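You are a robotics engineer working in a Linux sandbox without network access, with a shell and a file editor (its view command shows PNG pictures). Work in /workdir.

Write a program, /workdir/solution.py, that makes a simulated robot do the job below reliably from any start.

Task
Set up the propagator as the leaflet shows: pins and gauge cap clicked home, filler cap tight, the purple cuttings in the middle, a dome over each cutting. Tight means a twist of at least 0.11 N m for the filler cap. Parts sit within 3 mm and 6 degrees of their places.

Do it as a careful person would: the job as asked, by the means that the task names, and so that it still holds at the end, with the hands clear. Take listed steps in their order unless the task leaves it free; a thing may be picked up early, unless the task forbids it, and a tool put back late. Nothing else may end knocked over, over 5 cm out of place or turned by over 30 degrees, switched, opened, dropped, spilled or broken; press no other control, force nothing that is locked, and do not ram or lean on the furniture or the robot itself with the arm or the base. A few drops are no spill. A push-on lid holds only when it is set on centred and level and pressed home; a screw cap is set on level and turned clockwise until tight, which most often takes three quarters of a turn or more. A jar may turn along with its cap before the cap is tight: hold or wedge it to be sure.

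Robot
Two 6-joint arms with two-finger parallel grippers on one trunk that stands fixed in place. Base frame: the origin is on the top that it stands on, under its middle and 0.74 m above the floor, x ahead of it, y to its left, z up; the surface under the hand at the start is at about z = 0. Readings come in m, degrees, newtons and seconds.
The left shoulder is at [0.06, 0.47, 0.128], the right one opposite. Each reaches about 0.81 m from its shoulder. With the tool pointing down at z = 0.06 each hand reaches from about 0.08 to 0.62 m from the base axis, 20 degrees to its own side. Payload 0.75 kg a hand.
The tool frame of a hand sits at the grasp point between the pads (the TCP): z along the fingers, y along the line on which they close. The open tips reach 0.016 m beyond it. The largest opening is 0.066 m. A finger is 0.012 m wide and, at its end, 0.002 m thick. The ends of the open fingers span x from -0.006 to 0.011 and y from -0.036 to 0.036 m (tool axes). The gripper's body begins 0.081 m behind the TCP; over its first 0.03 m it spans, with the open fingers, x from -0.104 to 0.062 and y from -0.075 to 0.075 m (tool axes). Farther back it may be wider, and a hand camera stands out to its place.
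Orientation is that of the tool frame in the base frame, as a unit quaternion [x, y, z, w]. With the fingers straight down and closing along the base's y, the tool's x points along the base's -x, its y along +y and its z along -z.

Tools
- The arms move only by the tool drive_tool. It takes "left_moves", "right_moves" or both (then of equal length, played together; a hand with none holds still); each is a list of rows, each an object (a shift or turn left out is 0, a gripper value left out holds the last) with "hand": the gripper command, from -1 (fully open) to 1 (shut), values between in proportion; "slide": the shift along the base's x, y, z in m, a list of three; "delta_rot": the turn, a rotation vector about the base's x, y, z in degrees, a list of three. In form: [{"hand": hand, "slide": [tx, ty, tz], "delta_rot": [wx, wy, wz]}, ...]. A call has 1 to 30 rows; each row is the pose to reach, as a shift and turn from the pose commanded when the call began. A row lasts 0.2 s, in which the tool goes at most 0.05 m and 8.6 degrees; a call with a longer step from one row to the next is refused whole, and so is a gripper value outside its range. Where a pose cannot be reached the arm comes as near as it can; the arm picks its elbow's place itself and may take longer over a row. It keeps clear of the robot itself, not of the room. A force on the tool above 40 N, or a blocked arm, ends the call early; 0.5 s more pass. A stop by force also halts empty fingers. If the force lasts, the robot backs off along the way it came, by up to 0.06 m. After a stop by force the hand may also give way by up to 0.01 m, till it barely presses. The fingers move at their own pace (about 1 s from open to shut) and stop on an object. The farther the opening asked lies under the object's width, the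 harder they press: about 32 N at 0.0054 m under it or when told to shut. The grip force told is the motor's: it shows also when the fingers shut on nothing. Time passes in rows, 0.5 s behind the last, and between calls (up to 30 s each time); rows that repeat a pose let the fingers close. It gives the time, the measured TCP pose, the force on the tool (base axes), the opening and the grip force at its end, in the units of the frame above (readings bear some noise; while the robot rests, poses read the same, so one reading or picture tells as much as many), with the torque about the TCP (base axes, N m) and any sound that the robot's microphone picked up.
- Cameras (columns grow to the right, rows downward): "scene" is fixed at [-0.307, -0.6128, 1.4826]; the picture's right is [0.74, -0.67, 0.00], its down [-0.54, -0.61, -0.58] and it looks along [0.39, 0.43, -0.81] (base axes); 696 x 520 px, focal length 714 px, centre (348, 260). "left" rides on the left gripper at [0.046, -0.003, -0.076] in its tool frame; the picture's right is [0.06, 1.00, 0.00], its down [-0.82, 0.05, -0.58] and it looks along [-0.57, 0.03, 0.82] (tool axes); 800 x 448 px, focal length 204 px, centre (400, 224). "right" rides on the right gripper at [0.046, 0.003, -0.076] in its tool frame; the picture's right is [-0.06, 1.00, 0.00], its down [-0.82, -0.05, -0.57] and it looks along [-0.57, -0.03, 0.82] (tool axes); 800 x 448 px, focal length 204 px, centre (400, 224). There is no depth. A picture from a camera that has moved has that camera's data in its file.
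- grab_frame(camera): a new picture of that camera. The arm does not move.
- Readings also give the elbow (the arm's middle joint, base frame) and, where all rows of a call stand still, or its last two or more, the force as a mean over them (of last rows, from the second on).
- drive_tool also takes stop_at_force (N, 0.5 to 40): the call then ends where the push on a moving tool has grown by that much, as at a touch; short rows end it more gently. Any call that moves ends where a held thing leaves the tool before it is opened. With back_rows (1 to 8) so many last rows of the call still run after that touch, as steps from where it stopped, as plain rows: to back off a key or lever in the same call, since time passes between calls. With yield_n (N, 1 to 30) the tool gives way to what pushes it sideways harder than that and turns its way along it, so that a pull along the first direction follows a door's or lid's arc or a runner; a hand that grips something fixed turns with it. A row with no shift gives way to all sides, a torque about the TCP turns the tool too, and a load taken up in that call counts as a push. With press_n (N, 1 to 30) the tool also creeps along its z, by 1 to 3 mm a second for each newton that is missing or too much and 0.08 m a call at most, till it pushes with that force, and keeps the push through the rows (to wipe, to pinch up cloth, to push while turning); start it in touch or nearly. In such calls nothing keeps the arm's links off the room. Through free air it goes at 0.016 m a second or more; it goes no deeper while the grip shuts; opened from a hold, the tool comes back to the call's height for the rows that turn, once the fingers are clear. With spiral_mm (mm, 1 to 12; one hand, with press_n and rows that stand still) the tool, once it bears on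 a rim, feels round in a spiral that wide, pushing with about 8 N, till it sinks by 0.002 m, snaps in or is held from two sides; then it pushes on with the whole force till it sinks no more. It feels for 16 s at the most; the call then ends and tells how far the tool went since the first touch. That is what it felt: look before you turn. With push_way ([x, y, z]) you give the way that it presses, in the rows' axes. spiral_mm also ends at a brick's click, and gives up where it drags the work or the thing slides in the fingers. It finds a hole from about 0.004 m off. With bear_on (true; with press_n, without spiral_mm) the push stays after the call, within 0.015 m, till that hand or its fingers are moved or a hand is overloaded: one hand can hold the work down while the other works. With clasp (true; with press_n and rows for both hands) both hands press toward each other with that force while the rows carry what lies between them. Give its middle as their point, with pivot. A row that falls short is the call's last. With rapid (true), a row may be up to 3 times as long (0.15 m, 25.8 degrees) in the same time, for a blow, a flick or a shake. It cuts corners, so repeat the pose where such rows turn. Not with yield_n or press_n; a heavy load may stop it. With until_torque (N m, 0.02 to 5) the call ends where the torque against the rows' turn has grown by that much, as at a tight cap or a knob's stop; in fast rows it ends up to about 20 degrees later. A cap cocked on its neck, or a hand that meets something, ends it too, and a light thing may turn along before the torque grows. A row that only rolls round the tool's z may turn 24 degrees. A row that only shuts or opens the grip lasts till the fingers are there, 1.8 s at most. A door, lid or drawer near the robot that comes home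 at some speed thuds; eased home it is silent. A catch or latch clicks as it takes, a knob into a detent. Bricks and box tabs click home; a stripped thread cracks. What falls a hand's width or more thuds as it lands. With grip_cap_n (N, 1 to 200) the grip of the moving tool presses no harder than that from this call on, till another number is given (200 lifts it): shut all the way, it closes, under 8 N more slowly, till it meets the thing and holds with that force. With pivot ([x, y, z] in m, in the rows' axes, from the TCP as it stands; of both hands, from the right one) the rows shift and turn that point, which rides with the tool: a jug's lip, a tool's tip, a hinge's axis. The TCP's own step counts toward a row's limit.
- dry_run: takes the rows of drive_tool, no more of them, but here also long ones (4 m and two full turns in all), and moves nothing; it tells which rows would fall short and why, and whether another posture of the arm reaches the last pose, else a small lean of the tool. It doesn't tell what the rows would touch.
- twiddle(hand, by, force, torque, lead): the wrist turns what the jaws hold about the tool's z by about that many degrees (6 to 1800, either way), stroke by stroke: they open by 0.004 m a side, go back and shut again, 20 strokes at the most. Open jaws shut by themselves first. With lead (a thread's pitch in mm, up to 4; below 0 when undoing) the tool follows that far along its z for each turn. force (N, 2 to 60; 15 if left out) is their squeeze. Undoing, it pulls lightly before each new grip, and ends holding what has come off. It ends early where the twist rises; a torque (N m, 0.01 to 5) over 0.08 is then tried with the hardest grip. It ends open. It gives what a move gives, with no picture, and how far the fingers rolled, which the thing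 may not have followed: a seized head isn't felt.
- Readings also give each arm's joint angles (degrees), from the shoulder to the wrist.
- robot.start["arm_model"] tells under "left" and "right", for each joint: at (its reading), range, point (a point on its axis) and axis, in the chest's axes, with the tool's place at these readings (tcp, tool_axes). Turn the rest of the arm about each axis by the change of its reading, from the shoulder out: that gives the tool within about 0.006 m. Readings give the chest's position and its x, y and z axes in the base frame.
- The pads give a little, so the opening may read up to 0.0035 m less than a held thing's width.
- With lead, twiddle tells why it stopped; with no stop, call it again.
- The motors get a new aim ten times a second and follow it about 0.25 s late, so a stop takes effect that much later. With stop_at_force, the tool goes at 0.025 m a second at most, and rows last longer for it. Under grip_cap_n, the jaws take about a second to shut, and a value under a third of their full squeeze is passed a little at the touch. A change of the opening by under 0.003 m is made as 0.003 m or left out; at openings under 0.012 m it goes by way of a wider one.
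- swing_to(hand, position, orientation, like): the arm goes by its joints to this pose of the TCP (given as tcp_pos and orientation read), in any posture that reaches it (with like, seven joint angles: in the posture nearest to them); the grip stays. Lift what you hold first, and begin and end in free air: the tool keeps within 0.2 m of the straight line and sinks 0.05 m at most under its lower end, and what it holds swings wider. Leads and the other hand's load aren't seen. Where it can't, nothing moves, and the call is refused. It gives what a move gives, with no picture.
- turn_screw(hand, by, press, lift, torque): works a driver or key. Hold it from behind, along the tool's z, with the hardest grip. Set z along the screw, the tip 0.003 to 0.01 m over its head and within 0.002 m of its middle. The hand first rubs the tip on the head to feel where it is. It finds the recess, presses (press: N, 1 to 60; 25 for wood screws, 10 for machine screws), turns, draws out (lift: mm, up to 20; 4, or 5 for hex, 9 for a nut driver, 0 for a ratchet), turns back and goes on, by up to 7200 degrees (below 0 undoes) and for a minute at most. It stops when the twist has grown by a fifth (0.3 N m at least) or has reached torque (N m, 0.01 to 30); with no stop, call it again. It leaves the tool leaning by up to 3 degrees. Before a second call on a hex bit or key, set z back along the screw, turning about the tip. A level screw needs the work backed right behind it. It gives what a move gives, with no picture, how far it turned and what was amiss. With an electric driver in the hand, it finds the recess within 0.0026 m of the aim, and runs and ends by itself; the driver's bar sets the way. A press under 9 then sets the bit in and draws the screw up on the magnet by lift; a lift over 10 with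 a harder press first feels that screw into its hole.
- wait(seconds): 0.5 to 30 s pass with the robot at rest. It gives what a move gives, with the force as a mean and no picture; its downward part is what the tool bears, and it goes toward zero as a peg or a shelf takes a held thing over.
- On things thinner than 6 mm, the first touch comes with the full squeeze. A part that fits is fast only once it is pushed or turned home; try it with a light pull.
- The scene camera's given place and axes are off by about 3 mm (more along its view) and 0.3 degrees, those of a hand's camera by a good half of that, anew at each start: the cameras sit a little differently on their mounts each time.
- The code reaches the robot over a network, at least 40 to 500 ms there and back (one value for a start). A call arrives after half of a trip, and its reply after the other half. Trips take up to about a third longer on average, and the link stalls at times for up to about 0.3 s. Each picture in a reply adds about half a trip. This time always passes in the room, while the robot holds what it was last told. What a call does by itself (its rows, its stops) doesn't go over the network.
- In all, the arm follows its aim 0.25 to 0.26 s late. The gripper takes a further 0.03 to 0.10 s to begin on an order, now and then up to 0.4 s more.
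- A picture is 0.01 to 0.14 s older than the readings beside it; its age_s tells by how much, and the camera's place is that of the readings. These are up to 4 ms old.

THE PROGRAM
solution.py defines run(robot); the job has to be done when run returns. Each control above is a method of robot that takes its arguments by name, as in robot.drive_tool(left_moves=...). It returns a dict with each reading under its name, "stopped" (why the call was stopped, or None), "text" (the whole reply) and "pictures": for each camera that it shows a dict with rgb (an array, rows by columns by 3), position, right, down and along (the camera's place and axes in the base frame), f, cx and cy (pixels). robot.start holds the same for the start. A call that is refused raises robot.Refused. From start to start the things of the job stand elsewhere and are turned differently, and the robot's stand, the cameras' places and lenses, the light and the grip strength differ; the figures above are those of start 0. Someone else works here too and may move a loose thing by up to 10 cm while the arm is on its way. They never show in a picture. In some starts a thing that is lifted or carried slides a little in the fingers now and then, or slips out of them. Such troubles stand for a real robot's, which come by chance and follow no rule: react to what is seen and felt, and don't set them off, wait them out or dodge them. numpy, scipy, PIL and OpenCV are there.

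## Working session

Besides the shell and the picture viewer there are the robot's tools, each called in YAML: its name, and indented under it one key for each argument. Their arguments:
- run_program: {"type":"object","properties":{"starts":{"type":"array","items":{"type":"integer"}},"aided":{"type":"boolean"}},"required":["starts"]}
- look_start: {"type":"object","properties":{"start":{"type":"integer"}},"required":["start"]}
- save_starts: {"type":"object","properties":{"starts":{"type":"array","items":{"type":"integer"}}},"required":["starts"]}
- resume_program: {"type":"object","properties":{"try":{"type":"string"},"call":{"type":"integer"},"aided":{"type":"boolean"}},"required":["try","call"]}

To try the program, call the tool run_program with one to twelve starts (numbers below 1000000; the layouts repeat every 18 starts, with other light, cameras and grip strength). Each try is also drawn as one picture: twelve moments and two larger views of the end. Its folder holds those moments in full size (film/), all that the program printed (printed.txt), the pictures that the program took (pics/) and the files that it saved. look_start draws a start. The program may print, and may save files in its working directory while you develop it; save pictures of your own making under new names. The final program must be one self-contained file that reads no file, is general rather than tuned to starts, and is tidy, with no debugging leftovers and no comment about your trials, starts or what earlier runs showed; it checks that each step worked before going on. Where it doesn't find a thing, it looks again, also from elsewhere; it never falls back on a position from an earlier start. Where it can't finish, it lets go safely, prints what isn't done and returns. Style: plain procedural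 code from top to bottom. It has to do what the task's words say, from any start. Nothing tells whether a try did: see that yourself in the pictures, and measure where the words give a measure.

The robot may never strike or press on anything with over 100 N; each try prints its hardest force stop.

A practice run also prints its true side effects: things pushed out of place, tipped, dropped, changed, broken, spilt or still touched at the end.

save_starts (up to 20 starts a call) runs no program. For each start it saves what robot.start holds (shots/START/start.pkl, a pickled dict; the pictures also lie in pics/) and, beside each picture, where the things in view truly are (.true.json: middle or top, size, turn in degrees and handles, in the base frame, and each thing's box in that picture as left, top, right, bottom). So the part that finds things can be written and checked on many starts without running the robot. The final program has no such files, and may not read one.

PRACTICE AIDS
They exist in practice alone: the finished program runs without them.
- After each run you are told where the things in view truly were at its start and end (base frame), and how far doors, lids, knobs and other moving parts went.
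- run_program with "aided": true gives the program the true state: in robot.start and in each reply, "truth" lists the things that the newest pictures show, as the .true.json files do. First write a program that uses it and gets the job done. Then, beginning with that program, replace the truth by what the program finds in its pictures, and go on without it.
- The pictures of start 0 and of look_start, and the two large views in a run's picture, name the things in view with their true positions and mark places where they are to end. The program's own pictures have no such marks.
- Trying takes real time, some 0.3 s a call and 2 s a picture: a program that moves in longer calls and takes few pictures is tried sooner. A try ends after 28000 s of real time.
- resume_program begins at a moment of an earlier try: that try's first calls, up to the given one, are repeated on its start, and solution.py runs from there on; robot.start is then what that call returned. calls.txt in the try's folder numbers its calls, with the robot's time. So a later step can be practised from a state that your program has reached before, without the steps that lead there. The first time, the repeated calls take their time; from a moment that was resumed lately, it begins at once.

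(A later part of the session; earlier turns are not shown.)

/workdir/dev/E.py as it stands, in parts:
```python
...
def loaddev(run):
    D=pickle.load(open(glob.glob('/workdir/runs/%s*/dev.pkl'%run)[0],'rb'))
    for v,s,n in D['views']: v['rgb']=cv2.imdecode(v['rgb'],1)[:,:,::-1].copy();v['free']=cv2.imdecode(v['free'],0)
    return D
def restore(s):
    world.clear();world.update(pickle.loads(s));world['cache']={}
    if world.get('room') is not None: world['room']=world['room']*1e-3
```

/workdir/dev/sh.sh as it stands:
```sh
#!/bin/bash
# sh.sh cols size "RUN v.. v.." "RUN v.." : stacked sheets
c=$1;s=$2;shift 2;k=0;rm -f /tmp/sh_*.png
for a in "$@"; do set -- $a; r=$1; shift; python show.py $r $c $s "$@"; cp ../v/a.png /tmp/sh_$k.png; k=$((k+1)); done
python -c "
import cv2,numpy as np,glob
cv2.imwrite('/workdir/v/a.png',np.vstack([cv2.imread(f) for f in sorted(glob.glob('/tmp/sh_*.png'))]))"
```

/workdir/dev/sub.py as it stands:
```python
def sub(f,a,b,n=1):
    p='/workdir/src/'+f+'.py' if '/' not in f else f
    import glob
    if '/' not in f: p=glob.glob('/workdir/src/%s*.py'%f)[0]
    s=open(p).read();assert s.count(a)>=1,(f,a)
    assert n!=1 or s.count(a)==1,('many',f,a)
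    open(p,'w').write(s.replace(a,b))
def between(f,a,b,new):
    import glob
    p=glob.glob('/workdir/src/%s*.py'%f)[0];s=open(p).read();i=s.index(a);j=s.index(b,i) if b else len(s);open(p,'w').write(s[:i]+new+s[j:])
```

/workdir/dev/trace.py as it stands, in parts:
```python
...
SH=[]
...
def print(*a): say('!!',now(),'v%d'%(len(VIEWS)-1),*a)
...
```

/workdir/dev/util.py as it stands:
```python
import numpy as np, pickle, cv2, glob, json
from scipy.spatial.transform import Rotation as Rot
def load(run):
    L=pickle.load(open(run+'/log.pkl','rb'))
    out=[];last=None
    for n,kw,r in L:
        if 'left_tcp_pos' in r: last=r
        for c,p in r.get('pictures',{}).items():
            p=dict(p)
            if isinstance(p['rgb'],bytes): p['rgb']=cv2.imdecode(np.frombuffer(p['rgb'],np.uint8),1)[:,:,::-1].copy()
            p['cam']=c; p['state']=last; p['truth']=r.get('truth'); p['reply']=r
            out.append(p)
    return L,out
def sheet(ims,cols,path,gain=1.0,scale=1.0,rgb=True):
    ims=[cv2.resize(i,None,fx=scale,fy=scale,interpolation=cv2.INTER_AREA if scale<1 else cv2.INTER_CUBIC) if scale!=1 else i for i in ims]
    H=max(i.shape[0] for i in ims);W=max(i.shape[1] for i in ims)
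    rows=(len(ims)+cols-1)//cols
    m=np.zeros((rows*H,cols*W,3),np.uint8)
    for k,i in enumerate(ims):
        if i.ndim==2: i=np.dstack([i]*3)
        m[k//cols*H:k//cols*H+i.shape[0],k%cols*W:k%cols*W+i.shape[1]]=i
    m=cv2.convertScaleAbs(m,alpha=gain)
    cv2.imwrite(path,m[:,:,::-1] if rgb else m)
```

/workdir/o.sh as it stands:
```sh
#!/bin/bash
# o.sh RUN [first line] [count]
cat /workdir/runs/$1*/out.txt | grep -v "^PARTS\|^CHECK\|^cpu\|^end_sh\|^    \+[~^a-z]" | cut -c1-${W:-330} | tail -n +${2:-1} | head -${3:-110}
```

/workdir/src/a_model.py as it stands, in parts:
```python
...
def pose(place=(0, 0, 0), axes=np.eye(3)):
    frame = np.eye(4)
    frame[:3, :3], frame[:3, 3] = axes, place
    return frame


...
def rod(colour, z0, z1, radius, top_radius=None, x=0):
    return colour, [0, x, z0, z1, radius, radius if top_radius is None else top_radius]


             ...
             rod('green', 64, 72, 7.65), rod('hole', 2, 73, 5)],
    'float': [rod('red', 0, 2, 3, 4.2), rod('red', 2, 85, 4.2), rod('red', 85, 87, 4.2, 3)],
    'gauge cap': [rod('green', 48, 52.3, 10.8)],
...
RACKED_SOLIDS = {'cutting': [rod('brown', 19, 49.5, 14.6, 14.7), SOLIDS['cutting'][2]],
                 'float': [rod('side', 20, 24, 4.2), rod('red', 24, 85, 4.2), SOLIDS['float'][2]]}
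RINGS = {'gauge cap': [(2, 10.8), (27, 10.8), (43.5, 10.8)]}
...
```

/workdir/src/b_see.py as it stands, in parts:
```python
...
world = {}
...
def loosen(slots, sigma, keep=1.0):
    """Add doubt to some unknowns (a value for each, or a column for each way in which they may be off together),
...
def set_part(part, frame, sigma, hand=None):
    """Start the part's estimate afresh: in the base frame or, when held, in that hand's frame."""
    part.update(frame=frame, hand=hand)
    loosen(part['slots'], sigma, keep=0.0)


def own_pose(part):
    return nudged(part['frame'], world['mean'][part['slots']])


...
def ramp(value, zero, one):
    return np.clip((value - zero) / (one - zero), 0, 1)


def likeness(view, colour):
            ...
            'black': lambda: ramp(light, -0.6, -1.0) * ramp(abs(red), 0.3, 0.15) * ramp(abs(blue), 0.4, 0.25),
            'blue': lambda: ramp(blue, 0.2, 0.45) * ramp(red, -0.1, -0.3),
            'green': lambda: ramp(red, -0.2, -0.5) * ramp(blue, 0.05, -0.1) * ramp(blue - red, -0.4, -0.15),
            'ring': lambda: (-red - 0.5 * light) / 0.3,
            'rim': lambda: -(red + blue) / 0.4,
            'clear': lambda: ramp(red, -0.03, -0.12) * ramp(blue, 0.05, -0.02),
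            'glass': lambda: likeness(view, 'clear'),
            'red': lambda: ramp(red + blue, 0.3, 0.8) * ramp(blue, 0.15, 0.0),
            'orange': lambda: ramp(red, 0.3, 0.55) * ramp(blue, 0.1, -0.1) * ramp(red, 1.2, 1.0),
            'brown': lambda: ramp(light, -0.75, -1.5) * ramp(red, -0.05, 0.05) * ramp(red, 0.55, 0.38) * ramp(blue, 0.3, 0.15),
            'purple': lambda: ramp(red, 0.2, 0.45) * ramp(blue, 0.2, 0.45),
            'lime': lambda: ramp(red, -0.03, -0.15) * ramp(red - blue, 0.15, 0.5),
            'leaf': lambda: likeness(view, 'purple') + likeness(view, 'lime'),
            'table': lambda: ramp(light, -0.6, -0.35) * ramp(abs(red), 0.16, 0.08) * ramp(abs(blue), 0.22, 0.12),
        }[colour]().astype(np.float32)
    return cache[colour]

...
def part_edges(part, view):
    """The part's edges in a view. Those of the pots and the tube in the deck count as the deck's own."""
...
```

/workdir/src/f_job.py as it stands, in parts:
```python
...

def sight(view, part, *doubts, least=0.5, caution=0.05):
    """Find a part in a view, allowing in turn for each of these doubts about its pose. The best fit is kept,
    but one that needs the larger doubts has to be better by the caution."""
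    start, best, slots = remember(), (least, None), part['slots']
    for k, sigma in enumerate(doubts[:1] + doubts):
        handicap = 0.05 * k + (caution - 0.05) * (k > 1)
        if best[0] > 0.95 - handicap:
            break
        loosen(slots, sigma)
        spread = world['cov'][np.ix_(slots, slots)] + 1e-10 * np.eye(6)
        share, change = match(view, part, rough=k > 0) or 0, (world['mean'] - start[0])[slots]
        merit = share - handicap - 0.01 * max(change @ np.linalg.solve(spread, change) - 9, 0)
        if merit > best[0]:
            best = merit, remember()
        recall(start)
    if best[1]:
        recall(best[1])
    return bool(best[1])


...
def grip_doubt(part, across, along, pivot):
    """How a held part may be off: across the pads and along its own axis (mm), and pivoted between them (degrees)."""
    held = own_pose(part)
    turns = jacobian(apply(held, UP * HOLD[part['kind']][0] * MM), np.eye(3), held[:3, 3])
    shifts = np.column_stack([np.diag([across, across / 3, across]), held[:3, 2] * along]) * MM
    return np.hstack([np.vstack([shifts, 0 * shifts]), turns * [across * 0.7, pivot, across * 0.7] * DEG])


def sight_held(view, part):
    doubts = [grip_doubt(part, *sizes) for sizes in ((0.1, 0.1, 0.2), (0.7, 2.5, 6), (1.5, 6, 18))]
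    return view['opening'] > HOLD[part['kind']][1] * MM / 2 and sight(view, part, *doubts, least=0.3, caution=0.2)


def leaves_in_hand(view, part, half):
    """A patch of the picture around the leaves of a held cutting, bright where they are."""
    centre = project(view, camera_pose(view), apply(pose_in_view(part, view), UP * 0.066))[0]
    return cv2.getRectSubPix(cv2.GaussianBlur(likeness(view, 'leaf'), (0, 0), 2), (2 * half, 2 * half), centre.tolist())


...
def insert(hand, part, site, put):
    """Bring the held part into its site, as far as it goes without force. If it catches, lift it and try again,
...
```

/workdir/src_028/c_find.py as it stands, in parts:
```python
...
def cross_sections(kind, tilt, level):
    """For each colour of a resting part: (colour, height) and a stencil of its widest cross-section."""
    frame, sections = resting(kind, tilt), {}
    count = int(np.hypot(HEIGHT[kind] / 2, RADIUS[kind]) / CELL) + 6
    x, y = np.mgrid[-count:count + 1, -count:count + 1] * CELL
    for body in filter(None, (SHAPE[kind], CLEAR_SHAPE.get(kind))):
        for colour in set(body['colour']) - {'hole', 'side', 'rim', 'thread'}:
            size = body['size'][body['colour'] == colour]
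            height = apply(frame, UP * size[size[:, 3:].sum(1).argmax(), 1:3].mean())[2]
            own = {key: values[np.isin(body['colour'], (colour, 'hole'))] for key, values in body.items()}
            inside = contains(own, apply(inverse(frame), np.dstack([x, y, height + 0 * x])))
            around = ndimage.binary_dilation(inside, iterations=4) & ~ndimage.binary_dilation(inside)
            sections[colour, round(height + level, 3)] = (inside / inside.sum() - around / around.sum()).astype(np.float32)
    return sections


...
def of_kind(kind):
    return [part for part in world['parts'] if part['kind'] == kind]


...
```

View /workdir/v/a.png

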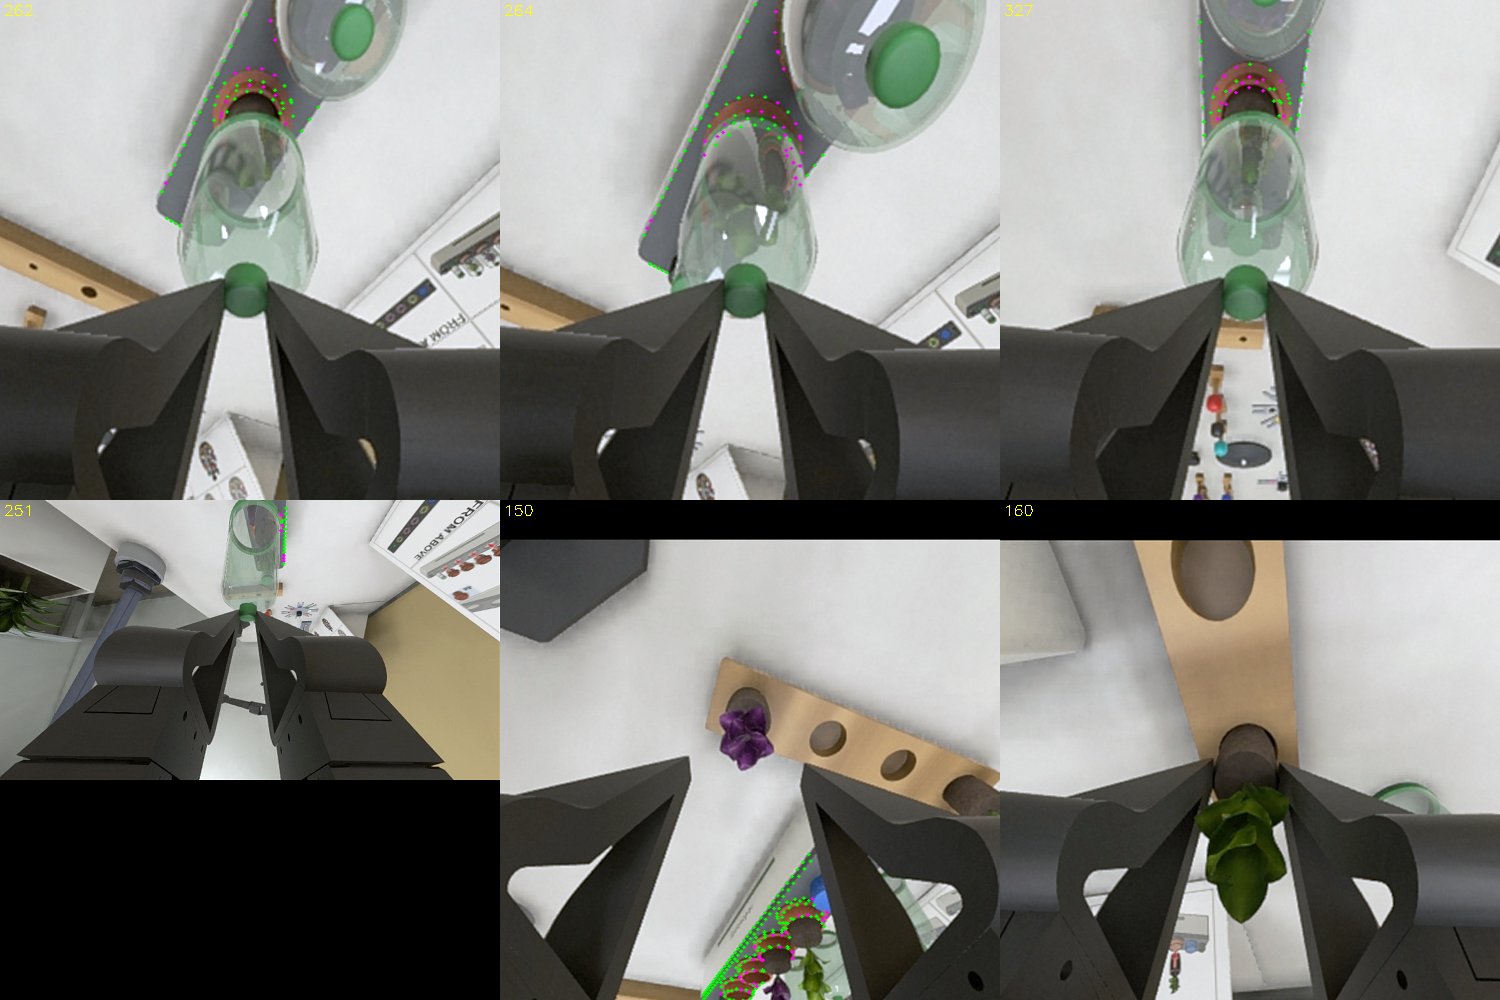

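```bash
cd /workdir && grep -H "leaves" runs/028*/out.txt | cut -c6-100 | head -30; for s in 20 21 22 24; do echo "## $s"; grep "^!!" runs/028_start$s/out.txt | cut -c1-100; done; echo; L=$(grep -v "^PARTS\|^CHECK\|^cpu\|^end_sh\|^    \+[~^a-z]" runs/028_start24/out.txt | grep -n "INSTALL ('float'" | cut -d: -f1); W=170 ./o.sh 028_start24 $L 62
```

```text
028_start20/out.txt:  v148 leaves 0.94 [ 0 -5]
028_start20/out.txt:  v149 leaves 0.88 [ 0 -4]
028_start20/out.txt:  v150 leaves 0.88 [ 0 -5]
028_start20/out.txt:  v167 leaves 0.99 [-1  3]
028_start21/out.txt:  v166 leaves 0.86 [ 1 -5]
028_start21/out.txt:  v167 leaves 0.79 [ 0 -5]
028_start21/out.txt:  v168 leaves 0.79 [ 0 -5]
028_start21/out.txt:  v169 leaves 0.79 [ 0 -5]
028_start22/out.txt:  v155 leaves 0.94 [ 0 -4]
028_start22/out.txt:  v156 leaves 0.88 [ 0 -4]
028_start22/out.txt:  v157 leaves 0.88 [ 0 -5]
028_start22/out.txt:  v158 leaves 0.87 [ 0 -4]
028_start22/out.txt:  v164 leaves 0.99 [ 1 -3]
028_start22/out.txt:  v171 leaves 0.99 [ 0 -4]
028_start23/out.txt:  v137 leaves 0.98 [ 2 -7]
028_start23/out.txt:  v138 leaves 0.97 [ 2 -6]
028_start23/out.txt:  v139 leaves 0.97 [ 2 -6]
028_start23/out.txt:  v145 leaves 0.88 [-1 -6]
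028_start23/out.txt:  v146 leaves 0.9 [-1 -5]
028_start23/out.txt:  v147 leaves 0.91 [ 0 -5]
028_start23/out.txt:  v148 leaves 0.9 [ 0 -6]
028_start23/out.txt:  v154 leaves 0.97 [ 1 -4]
028_start23/out.txt:  v161 leaves 0.99 [ 1 -4]
028_start23/out.txt:  v162 leaves 0.99 [ 1 -4]
028_start23/out.txt:  v163 leaves 0.99 [ 0 -4]
028_start24/out.txt:  v165 leaves 0.98 [ 1 -4]
028_start24/out.txt:  v167 leaves 0.97 [ 1 -4]
028_start24/out.txt:  v173 leaves 0.96 [ 0 -4]
028_start24/out.txt:  v174 leaves 0.94 [ 0 -5]
028_start24/out.txt:  v175 leaves 0.94 [ 0 -5]
## 20
## 21
!! 249 v56 the right arm did not get through; trying again
!! 1098 v204 the dome is not where it was; trying again
## 22
!! 239 v52 the pin is not where it was; trying again
## 24
!! 575 v103 the float does not go in; trying again
!! 1218 v225 the trough has moved; trying again

== INSTALL ('float', 134, -34.2)
PLAN 467 v81 float@[ 387 -132   47] right take yaw14 tilt30 put yaw63 tilt30 
  shut 7.7 22.4
  v84 held float [0.66, 0.66, 0.8, 0.81]  [-2.6 -0.1  1.3] [-0.  -1.4 -0. ]
  lined 494 v85 [-0.28 -0.43 75.5 ]
  BLOCKED 497 [3.7, 8.3, 2.1]
  lower [ 0.  0. 60.] off [-5.21  3.86 68.64]
  lined 514 v89 [ 0.14 -0.02 71.48]
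  BLOCKED 516 [-1.0, -2.9, -3.1]
  lower [ 0.  0. 60.] off [-0.74  0.06 69.67]
  lined 527 v92 [ 1.79 -0.21 74.9 ]
  BLOCKED 529 [0.4, 0.2, -2.0]
  lower [-1. -2. 60.] off [-0.35  0.34 69.61]
  lined 540 v95 [-1.68  1.41 74.1 ]
  BLOCKED 542 [4.3, 6.2, 1.3]
  lower [ 1.  2. 60.] off [-5.66  3.31 68.84]
  lined 552 v98 [-1.08 -1.67 74.57]
  BLOCKED 554 [0.9, 2.4, -1.7]
  lower [-2.  1. 60.] off [-4.93 -0.18 68.8 ]
  lined 569 v102 [ 0.73  1.71 71.46]
  lower [ 2. -1. 60.] off [-0.09  1.77 61.75]
  BLOCKED 574 [-5.6, -8.7, -5.1]
  lower [ 2. -1.  2.] off [-5.93  5.03 60.18]
!! 575 v103 the float does not go in; trying again
  LEG 575 right [20.   20.   -3.32]
  v104 held float [0.52, 0.52, 0.86, 0.86]  [16.5  0.4 -7.7] [-0.1 12.6  0.5]
  BLOCKED 583 [-0.3, 1.0, -1.1]
SEARCH 587 v105 float {}
  after search ['float@[ 439 -124    6] ax[1.   0.04 0.03]'] []
PLAN 603 v109 float@[ 439 -124    6] ax[1.   0.04 0.03] right take yaw2 tilt1 put yaw59 tilt0 via [ 0.068 -0.126  0.004]
  v109 see float [0.53, 0.59, 0.59]  [-0.2 -1.7 -0. ] [-0.1  0.1  1.4]
  v110 see float [0.52, 0.52, 0.51]  [0.4 0.8 0. ] [-0.  -0.1 -0.5]
  shut 7.7 22.4
  LEG 615 right [-4.64 20.   20.  ]
  v111 held float [0.48, 0.47, 0.89, 0.79]  [ -3.8   0.1 -32.5] [ 0.5 23.5  0.2]
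PLAN 625 v112 float@[ 90 -88   4] ax[0.5  0.87 0.  ] right take yaw59 tilt40 put yaw18 tilt50 
  v112 see float [0.58, 0.61, 0.98]  [3.8 6.7 0.1] [ 0.4 -0.2  0.4]
  shut 7.7 22.3
  lined 655 v116 [-0.09 -0.87 71.85]
  lower [ 0.  0. 60.] off [-0.4   0.26 59.31]
  lower [0. 0. 2.] off [0.55 1.19 1.08]
  MISFIT 667 v118 float [0.41 0.21 1.44] 
== INSTALL ('gauge cap', 134, 27.8)
PLAN 670 v119 gauge cap@[295 483  11] ax[-0.99  0.11  0.  ] left take yaw-6 tilt0 put yaw-29 tilt0 via [0.171 0.069 0.011]
  shut 20.4 16.6
PLAN 700 v123 gauge cap@[148  82  11] ax[-0.87  0.5   0.  ] left take yaw150 tilt40 put yaw-101 tilt49 
  v123 see gauge cap [0.52, 0.86, 0.86]  [ 1.6  3.1 -1. ] [ 0.2  0.4 -0.3]
  shut 21.1 18.4
  lined 730 v128 [-0.29 -0.04 32.36]
  lower [ 0.  0. 14.] off [ 0.44  1.06 14.41]
  lined 740 v130 [-0.15 -0.48  9.41]
  lower [0. 0. 3.] off [ 0.62 -0.11  2.61]
  shut 0.0 24.2
  push 755 6 [1.7, -2.3, 11.9] [ 0.52 -0.84  1.7 ] yaw90 tilt0
  push 756 11 [-1.2, 1.4, 12.3] [ 0.26 -0.86  1.61] yaw89 tilt0
  push 757 16 [-0.3, -0.1, 17.8] [ 0.39 -0.78  1.48] yaw89 tilt0
   [758 drive_tool] heard: snap
  push 758 21 [-7.3, 8.9, 16.1] [-0.03 -1.03  0.58] yaw89 tilt0
  v133 see gauge cap [0.66, 0.66, 0.79, 0.77]  [ 0.1 -1.4 -0.2] [-2.2 -0.4 -0. ]
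  MISFIT 762 v133 gauge cap [ 1.52 -0.12  2.25] 
== INSTALL ('pot', -87, -10.2)
PLAN 764 v134 pot@[251  12  20] left take yaw-60 tilt0 put yaw-56 tilt0 
```

```bash
cd /workdir/dev && export OPENBLAS_NUM_THREADS=1; python show.py 028_start24 4 375 83:float,tube:75:40 84:float,tube:75:40 85:float,tube:75:40 86:float,tube:75:40 89:float,tube:75:40 92:float,tube:75:40 102:float,tube:75:40 103:float,tube:75:40; grep -h -A9 "INSTALL ('float'" ../runs/028_start2[01236]/out.txt | cut -c1-150 | grep -v "^CHECK\|^--\|shut\|INSTALL"
```

```text
PLAN 481 v87 float@[ 352 -180   48] right take yaw90 tilt29 put yaw77 tilt29 
  lined 508 v91 [-0.21 -0.18 73.82]
  lower [ 0.  0. 60.] off [ 0.5   0.33 60.  ]
  lower [0. 0. 2.] off [-0.21  0.65  2.75]
  MISFIT 520 v93 float [0.24 0.25 0.49] 
PLAN 523 v94 gauge cap@[319 470  11] ax[ 0.53  0.85 -0.02] left take yaw-121 tilt1 put yaw-120 tilt0 via [ 0.077 -0.111  0.011]
PLAN 542 v96 float@[ 406 -131   48] right take yaw74 tilt30 put yaw63 tilt30 
  lined 567 v100 [-0.67 -0.02 75.93]
  lower [ 0.  0. 60.] off [-0.55  0.12 60.43]
  lower [0. 0. 2.] off [-0.28 -0.05  2.88]
  MISFIT 580 v102 float [0.52 0.3  0.46] 
PLAN 583 v103 gauge cap@[456 579  11] ax[ 0.97  0.23 -0.02] left take yaw13 tilt0 put yaw-30 tilt0 via [0.067 0.093 0.011]
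PLAN 550 v91 float@[ 415 -179   47] right take yaw0 tilt29 put yaw75 tilt30 
  lined 571 v94 [-0.59 -0.03 75.48]
  lower [ 0.  0. 60.] off [-1.03  0.15 61.18]
  lower [0. 0. 2.] off [-0.38  0.12  1.97]
  MISFIT 584 v96 float [0.53 0.55 0.45] 
PLAN 587 v97 gauge cap@[361 486  13] ax[-0.83 -0.55  0.03] left take yaw-146 tilt1 put yaw-30 tilt0 via [0.067 0.077 0.011]
PLAN 420 v71 float@[ 337 -188   47] right take yaw0 tilt29 put yaw56 tilt29 
  lined 448 v75 [-1.12  0.28 72.73]
  lower [ 0.  0. 60.] off [ 0.65  0.47 58.06]
  lower [0. 0. 2.] off [0.01 0.01 0.89]
  MISFIT 460 v77 float [0.45 0.28 0.47] 
PLAN 463 v78 gauge cap@[410 486  11] ax[-0.81 -0.59  0.01] left take yaw35 tilt0 put yaw-90 tilt0 via [ 0.14  -0.11   0.011]
PLAN 498 v83 float@[ 343 -177   47] right take yaw89 tilt29 put yaw80 tilt29 
  lined 520 v86 [ 0.35 -0.94 71.46]
  lower [ 0.  0. 60.] off [ 0.51 -0.32 57.56]
  lower [0. 0. 2.] off [ 0.1  -0.67  0.77]
  MISFIT 532 v88 float [0.16 0.27 0.51] 
PLAN 535 v89 gauge cap@[334 427  26] left take yaw-59 tilt30 put yaw-69 tilt29 
```

View /workdir/v/a.png

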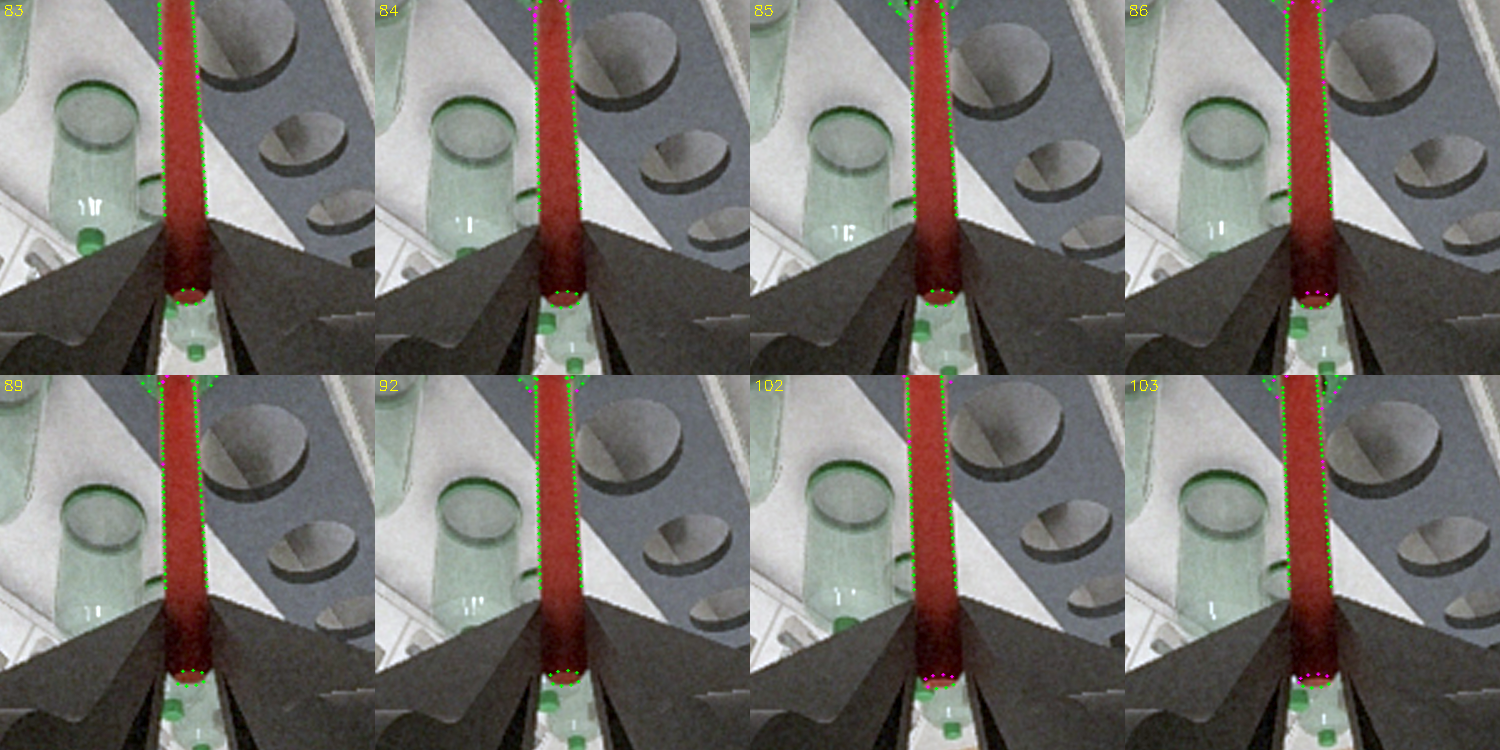

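```bash
cd /workdir/dev && export OPENBLAS_NUM_THREADS=1; G=1.4 ./sh.sh 4 375 "028_start24 83:float,tube:28:f0 84:float,tube:28:f0 85:float,tube:28:f0 86:float,tube:28:f0 89:float,tube:28:f0 92:float,tube:28:f0 102:float,tube:28:f0 103:float,tube:28:f0" "028_start20 89:float,tube:28:f0 90:float,tube:28:f0 91:float,tube:28:f0 92:float,tube:28:f0"
```

```text
(no output)
```

View /workdir/v/a.png

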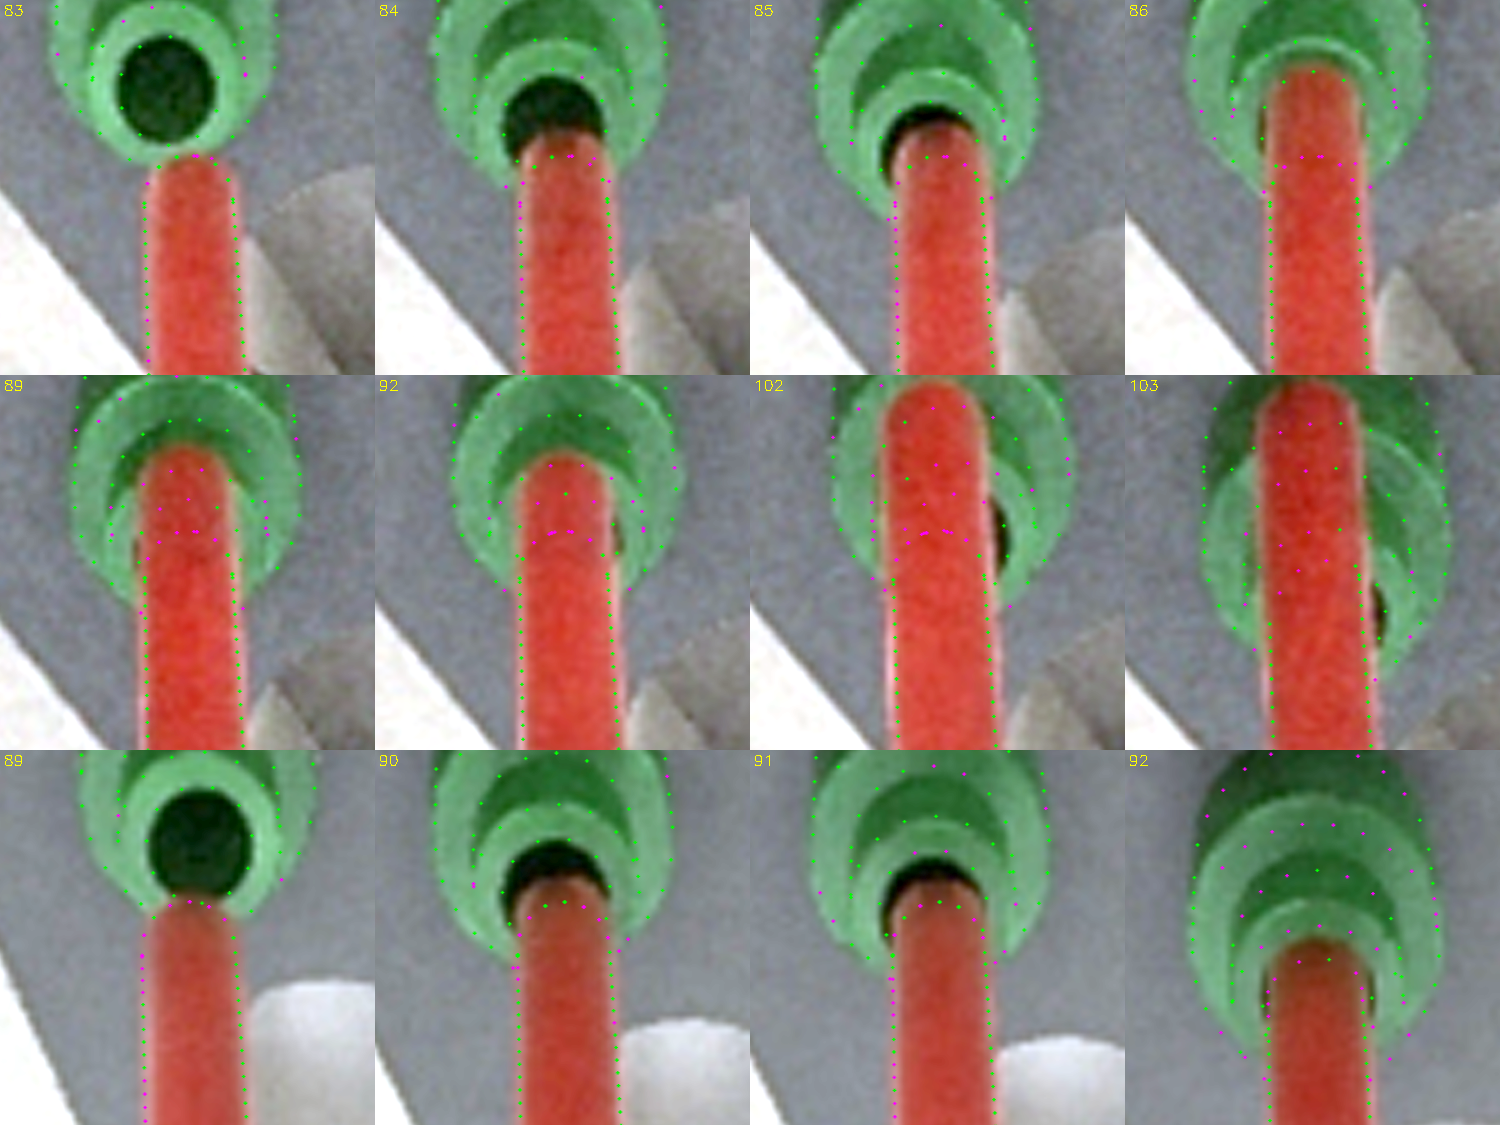

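```bash
cd /workdir/dev && export OPENBLAS_NUM_THREADS=1; G=1.3 ./sh.sh 5 300 "028_start21 98:float:22:f0 99:float:22:f0 100:float:22:f0 101:float:22:f0 97:float:22:f0" "028_start22 93:float:22:f0 94:float:22:f0 95:float:22:f0 92:float:22:f0 91:float:22:f0" "028_start23 73:float:22:f0 74:float:22:f0 75:float:22:f0 76:float:22:f0 72:float:22:f0" "028_start26 85:float:22:f0 86:float:22:f0 87:float:22:f0 84:float:22:f0 83:float:22:f0"
```

```text
(no output)
```

View /workdir/v/a.png

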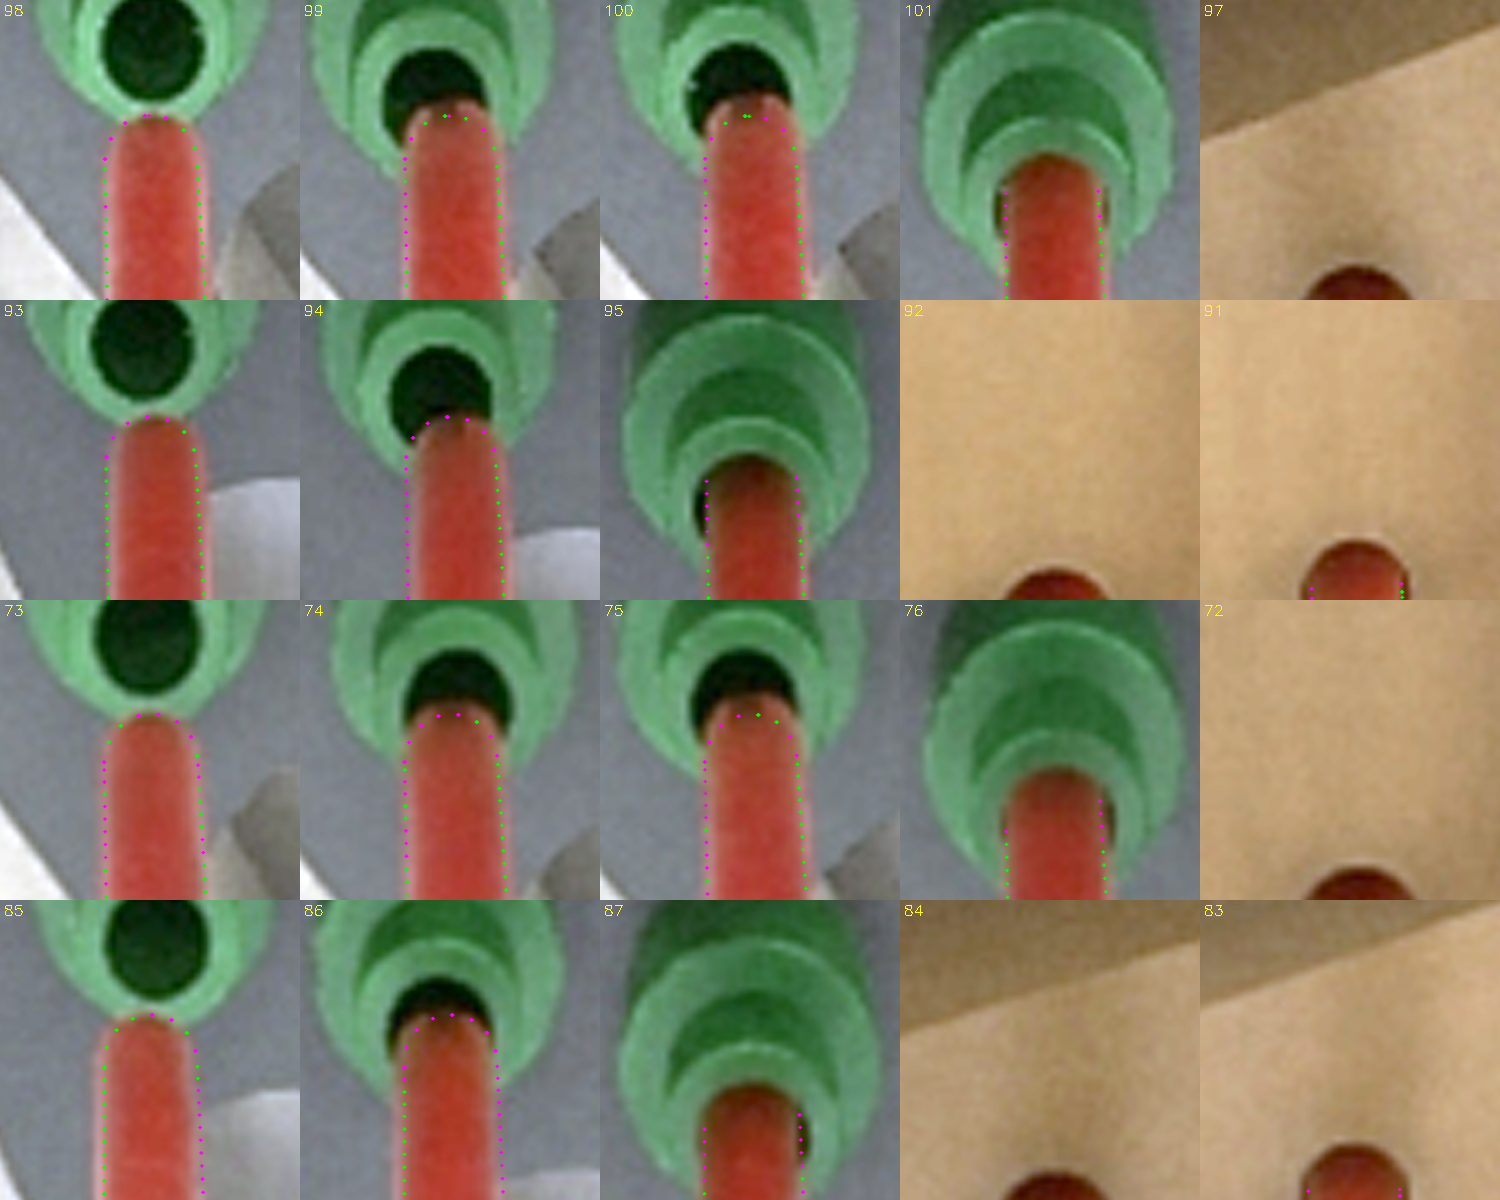

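```bash
cd /workdir/dev && export OPENBLAS_NUM_THREADS=1; cat > /tmp/p1.py <<'EOF'
import sys;sys.path.insert(0,'/workdir/dev')
from sub import *
sub('a_',"""    'float': [rod('red', 0, 2, 3, 4.2), rod('red', 2, 85, 4.2), rod('red', 85, 87, 4.2, 3)],""",
"""    'float': [rod('pink', 0, 2, 3, 4.2), rod('pink', 2, 14, 4.2), rod('red', 14, 85, 4.2), rod('red', 85, 87, 4.2, 3)],""")
sub('a_',"SOLIDS['float'][2]]","SOLIDS['float'][3]]")
sub('b_',"""            'orange': lambda""","""            'pink': lambda: ramp(red, 0.05, 0.35),
            'orange': lambda""")
sub('c_',"{'hole', 'side', 'rim', 'thread'}","{'hole', 'side', 'rim', 'thread', 'pink'}")
between('f_','def sight(','    start, best','''def sight(view, part, *doubts, least=0.5, caution=0.05):
    """Find a part in a view, allowing in turn for each of these doubts about its pose. The best fit is kept, but one
    that needs the larger doubts has to be better by the caution. Returns None if too little of the part is in view."""
    if len(part_edges(part, view)['pixels']) < (30 if part['kind'] == 'deck' else 15):
        return None
''')
between('f_','def sight_held','def leaves_in_hand','''def sight_held(view, part):
    """Measure a held part. It is slow to be thought to have shifted, unless it has met something."""
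    doubts = [grip_doubt(part, *sizes) for sizes in ((0.1, 0.1, 0.2), (0.7, 2.5, 6), (1.5, 6, 18))]
    return sight(view, part, *doubts, least=0.3, caution=0.05 if part.get('caught') else 0.2)


''')
EOF
python /tmp/p1.py; cat > t33.py <<'EOF'
from E import *
import E
# replay held sequences: t33.py kind run:first:last:caught_from ...
kind=sys.argv[1].replace('_',' ')
for a in sys.argv[2:]:
    r,n0,n1,nc=a.split(':');D=loaddev(r);n0,n1,nc=int(n0),int(n1),int(nc);line=r;F=None
    for n in range(n0,n1+1):
        v,s,_=D['views'][n]
        if not s: continue
        restore(s);p=[p for p in of_kind(kind) if p['hand']]
        if not p: continue
        p=p[0];old=own_pose(p)
        if F is None: set_part(p,old,np.zeros(6),p['hand']);loosen(p['slots'],grip_doubt(p,.6,.3,2));F0=old
        else: set_part(p,F,np.zeros(6),p['hand']);world['cov'][np.ix_(p['slots'],p['slots'])]=C
        p['caught']=n>=nc;SH=[];m=E.match
        def mm(*a,**k): x=m(*a,**k);SH.append(x or 0);return x
        E.match=mm;ok=E.sight_held(v,p);E.match=m
        F=own_pose(p);C=world['cov'][np.ix_(p['slots'],p['slots'])].copy()
        line+=' | v%d %s%.2f (%.1f %.1f %.1f)'%(n,'' if ok else str(ok),max(SH+[0]),*((F[:3,3]-F0[:3,3])*1e3))
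    print(line)
EOF
python t33.py float 028_start24:83:103:86 028_start20:89:92:999 028_start21:98:101:999 028_start22:93:95:999 028_start23:73:76:999 028_start26:85:87:999
```

```text
028_start24 | v83 0.94 (0.0 0.1 0.1) | v84 0.95 (-0.4 0.0 0.0) | v85 0.93 (-0.1 0.2 0.2) | v86 0.96 (4.5 1.1 -3.5) | v87 0.92 (4.6 1.0 -3.9) | v88 0.95 (4.3 1.2 -3.3) | v89 0.93 (4.4 1.0 -3.2) | v90 0.94 (4.7 1.0 -3.4) | v91 0.96 (4.4 0.6 -3.3) | v92 0.98 (4.5 0.7 -3.5) | v93 0.96 (5.6 0.5 -4.0) | v94 0.95 (5.5 0.7 -3.8) | v95 0.96 (5.8 0.7 -4.2) | v96 0.93 (8.6 0.6 -6.9) | v97 0.87 (9.0 0.4 -7.3) | v98 0.94 (8.8 0.4 -7.0) | v99 0.91 (11.9 0.3 -10.5) | v100 0.94 (12.3 0.3 -10.2) | v101 0.97 (11.9 0.4 -10.5) | v102 0.94 (12.0 0.5 -10.4) | v103 0.90 (12.2 0.6 -10.4)
028_start20 | v89 0.81 (0.5 0.1 -0.2) | v90 0.88 (1.0 0.0 0.1) | v91 0.86 (0.6 0.1 0.0) | v92 0.88 (0.7 0.2 0.3)
028_start21 | v98 0.94 (-0.0 0.0 0.1) | v99 0.88 (0.9 -0.0 -0.3) | v100 0.90 (0.7 0.2 -0.4) | v101 0.91 (0.6 0.2 -0.3)
028_start22 | v93 0.94 (-0.0 0.1 0.2) | v94 0.80 (0.1 0.2 0.4) | v95 0.92 (0.0 0.1 0.5)
028_start23 | v73 0.87 (0.0 0.0 0.1) | v74 0.96 (0.1 -0.1 0.1) | v75 0.94 (0.6 -0.2 0.3) | v76 0.88 (0.5 -0.2 0.2)
028_start26 | v85 0.85 (-0.0 -0.3 0.1) | v86 0.81 (0.4 -0.3 0.0) | v87 0.76 (0.2 -0.1 -0.1)
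```

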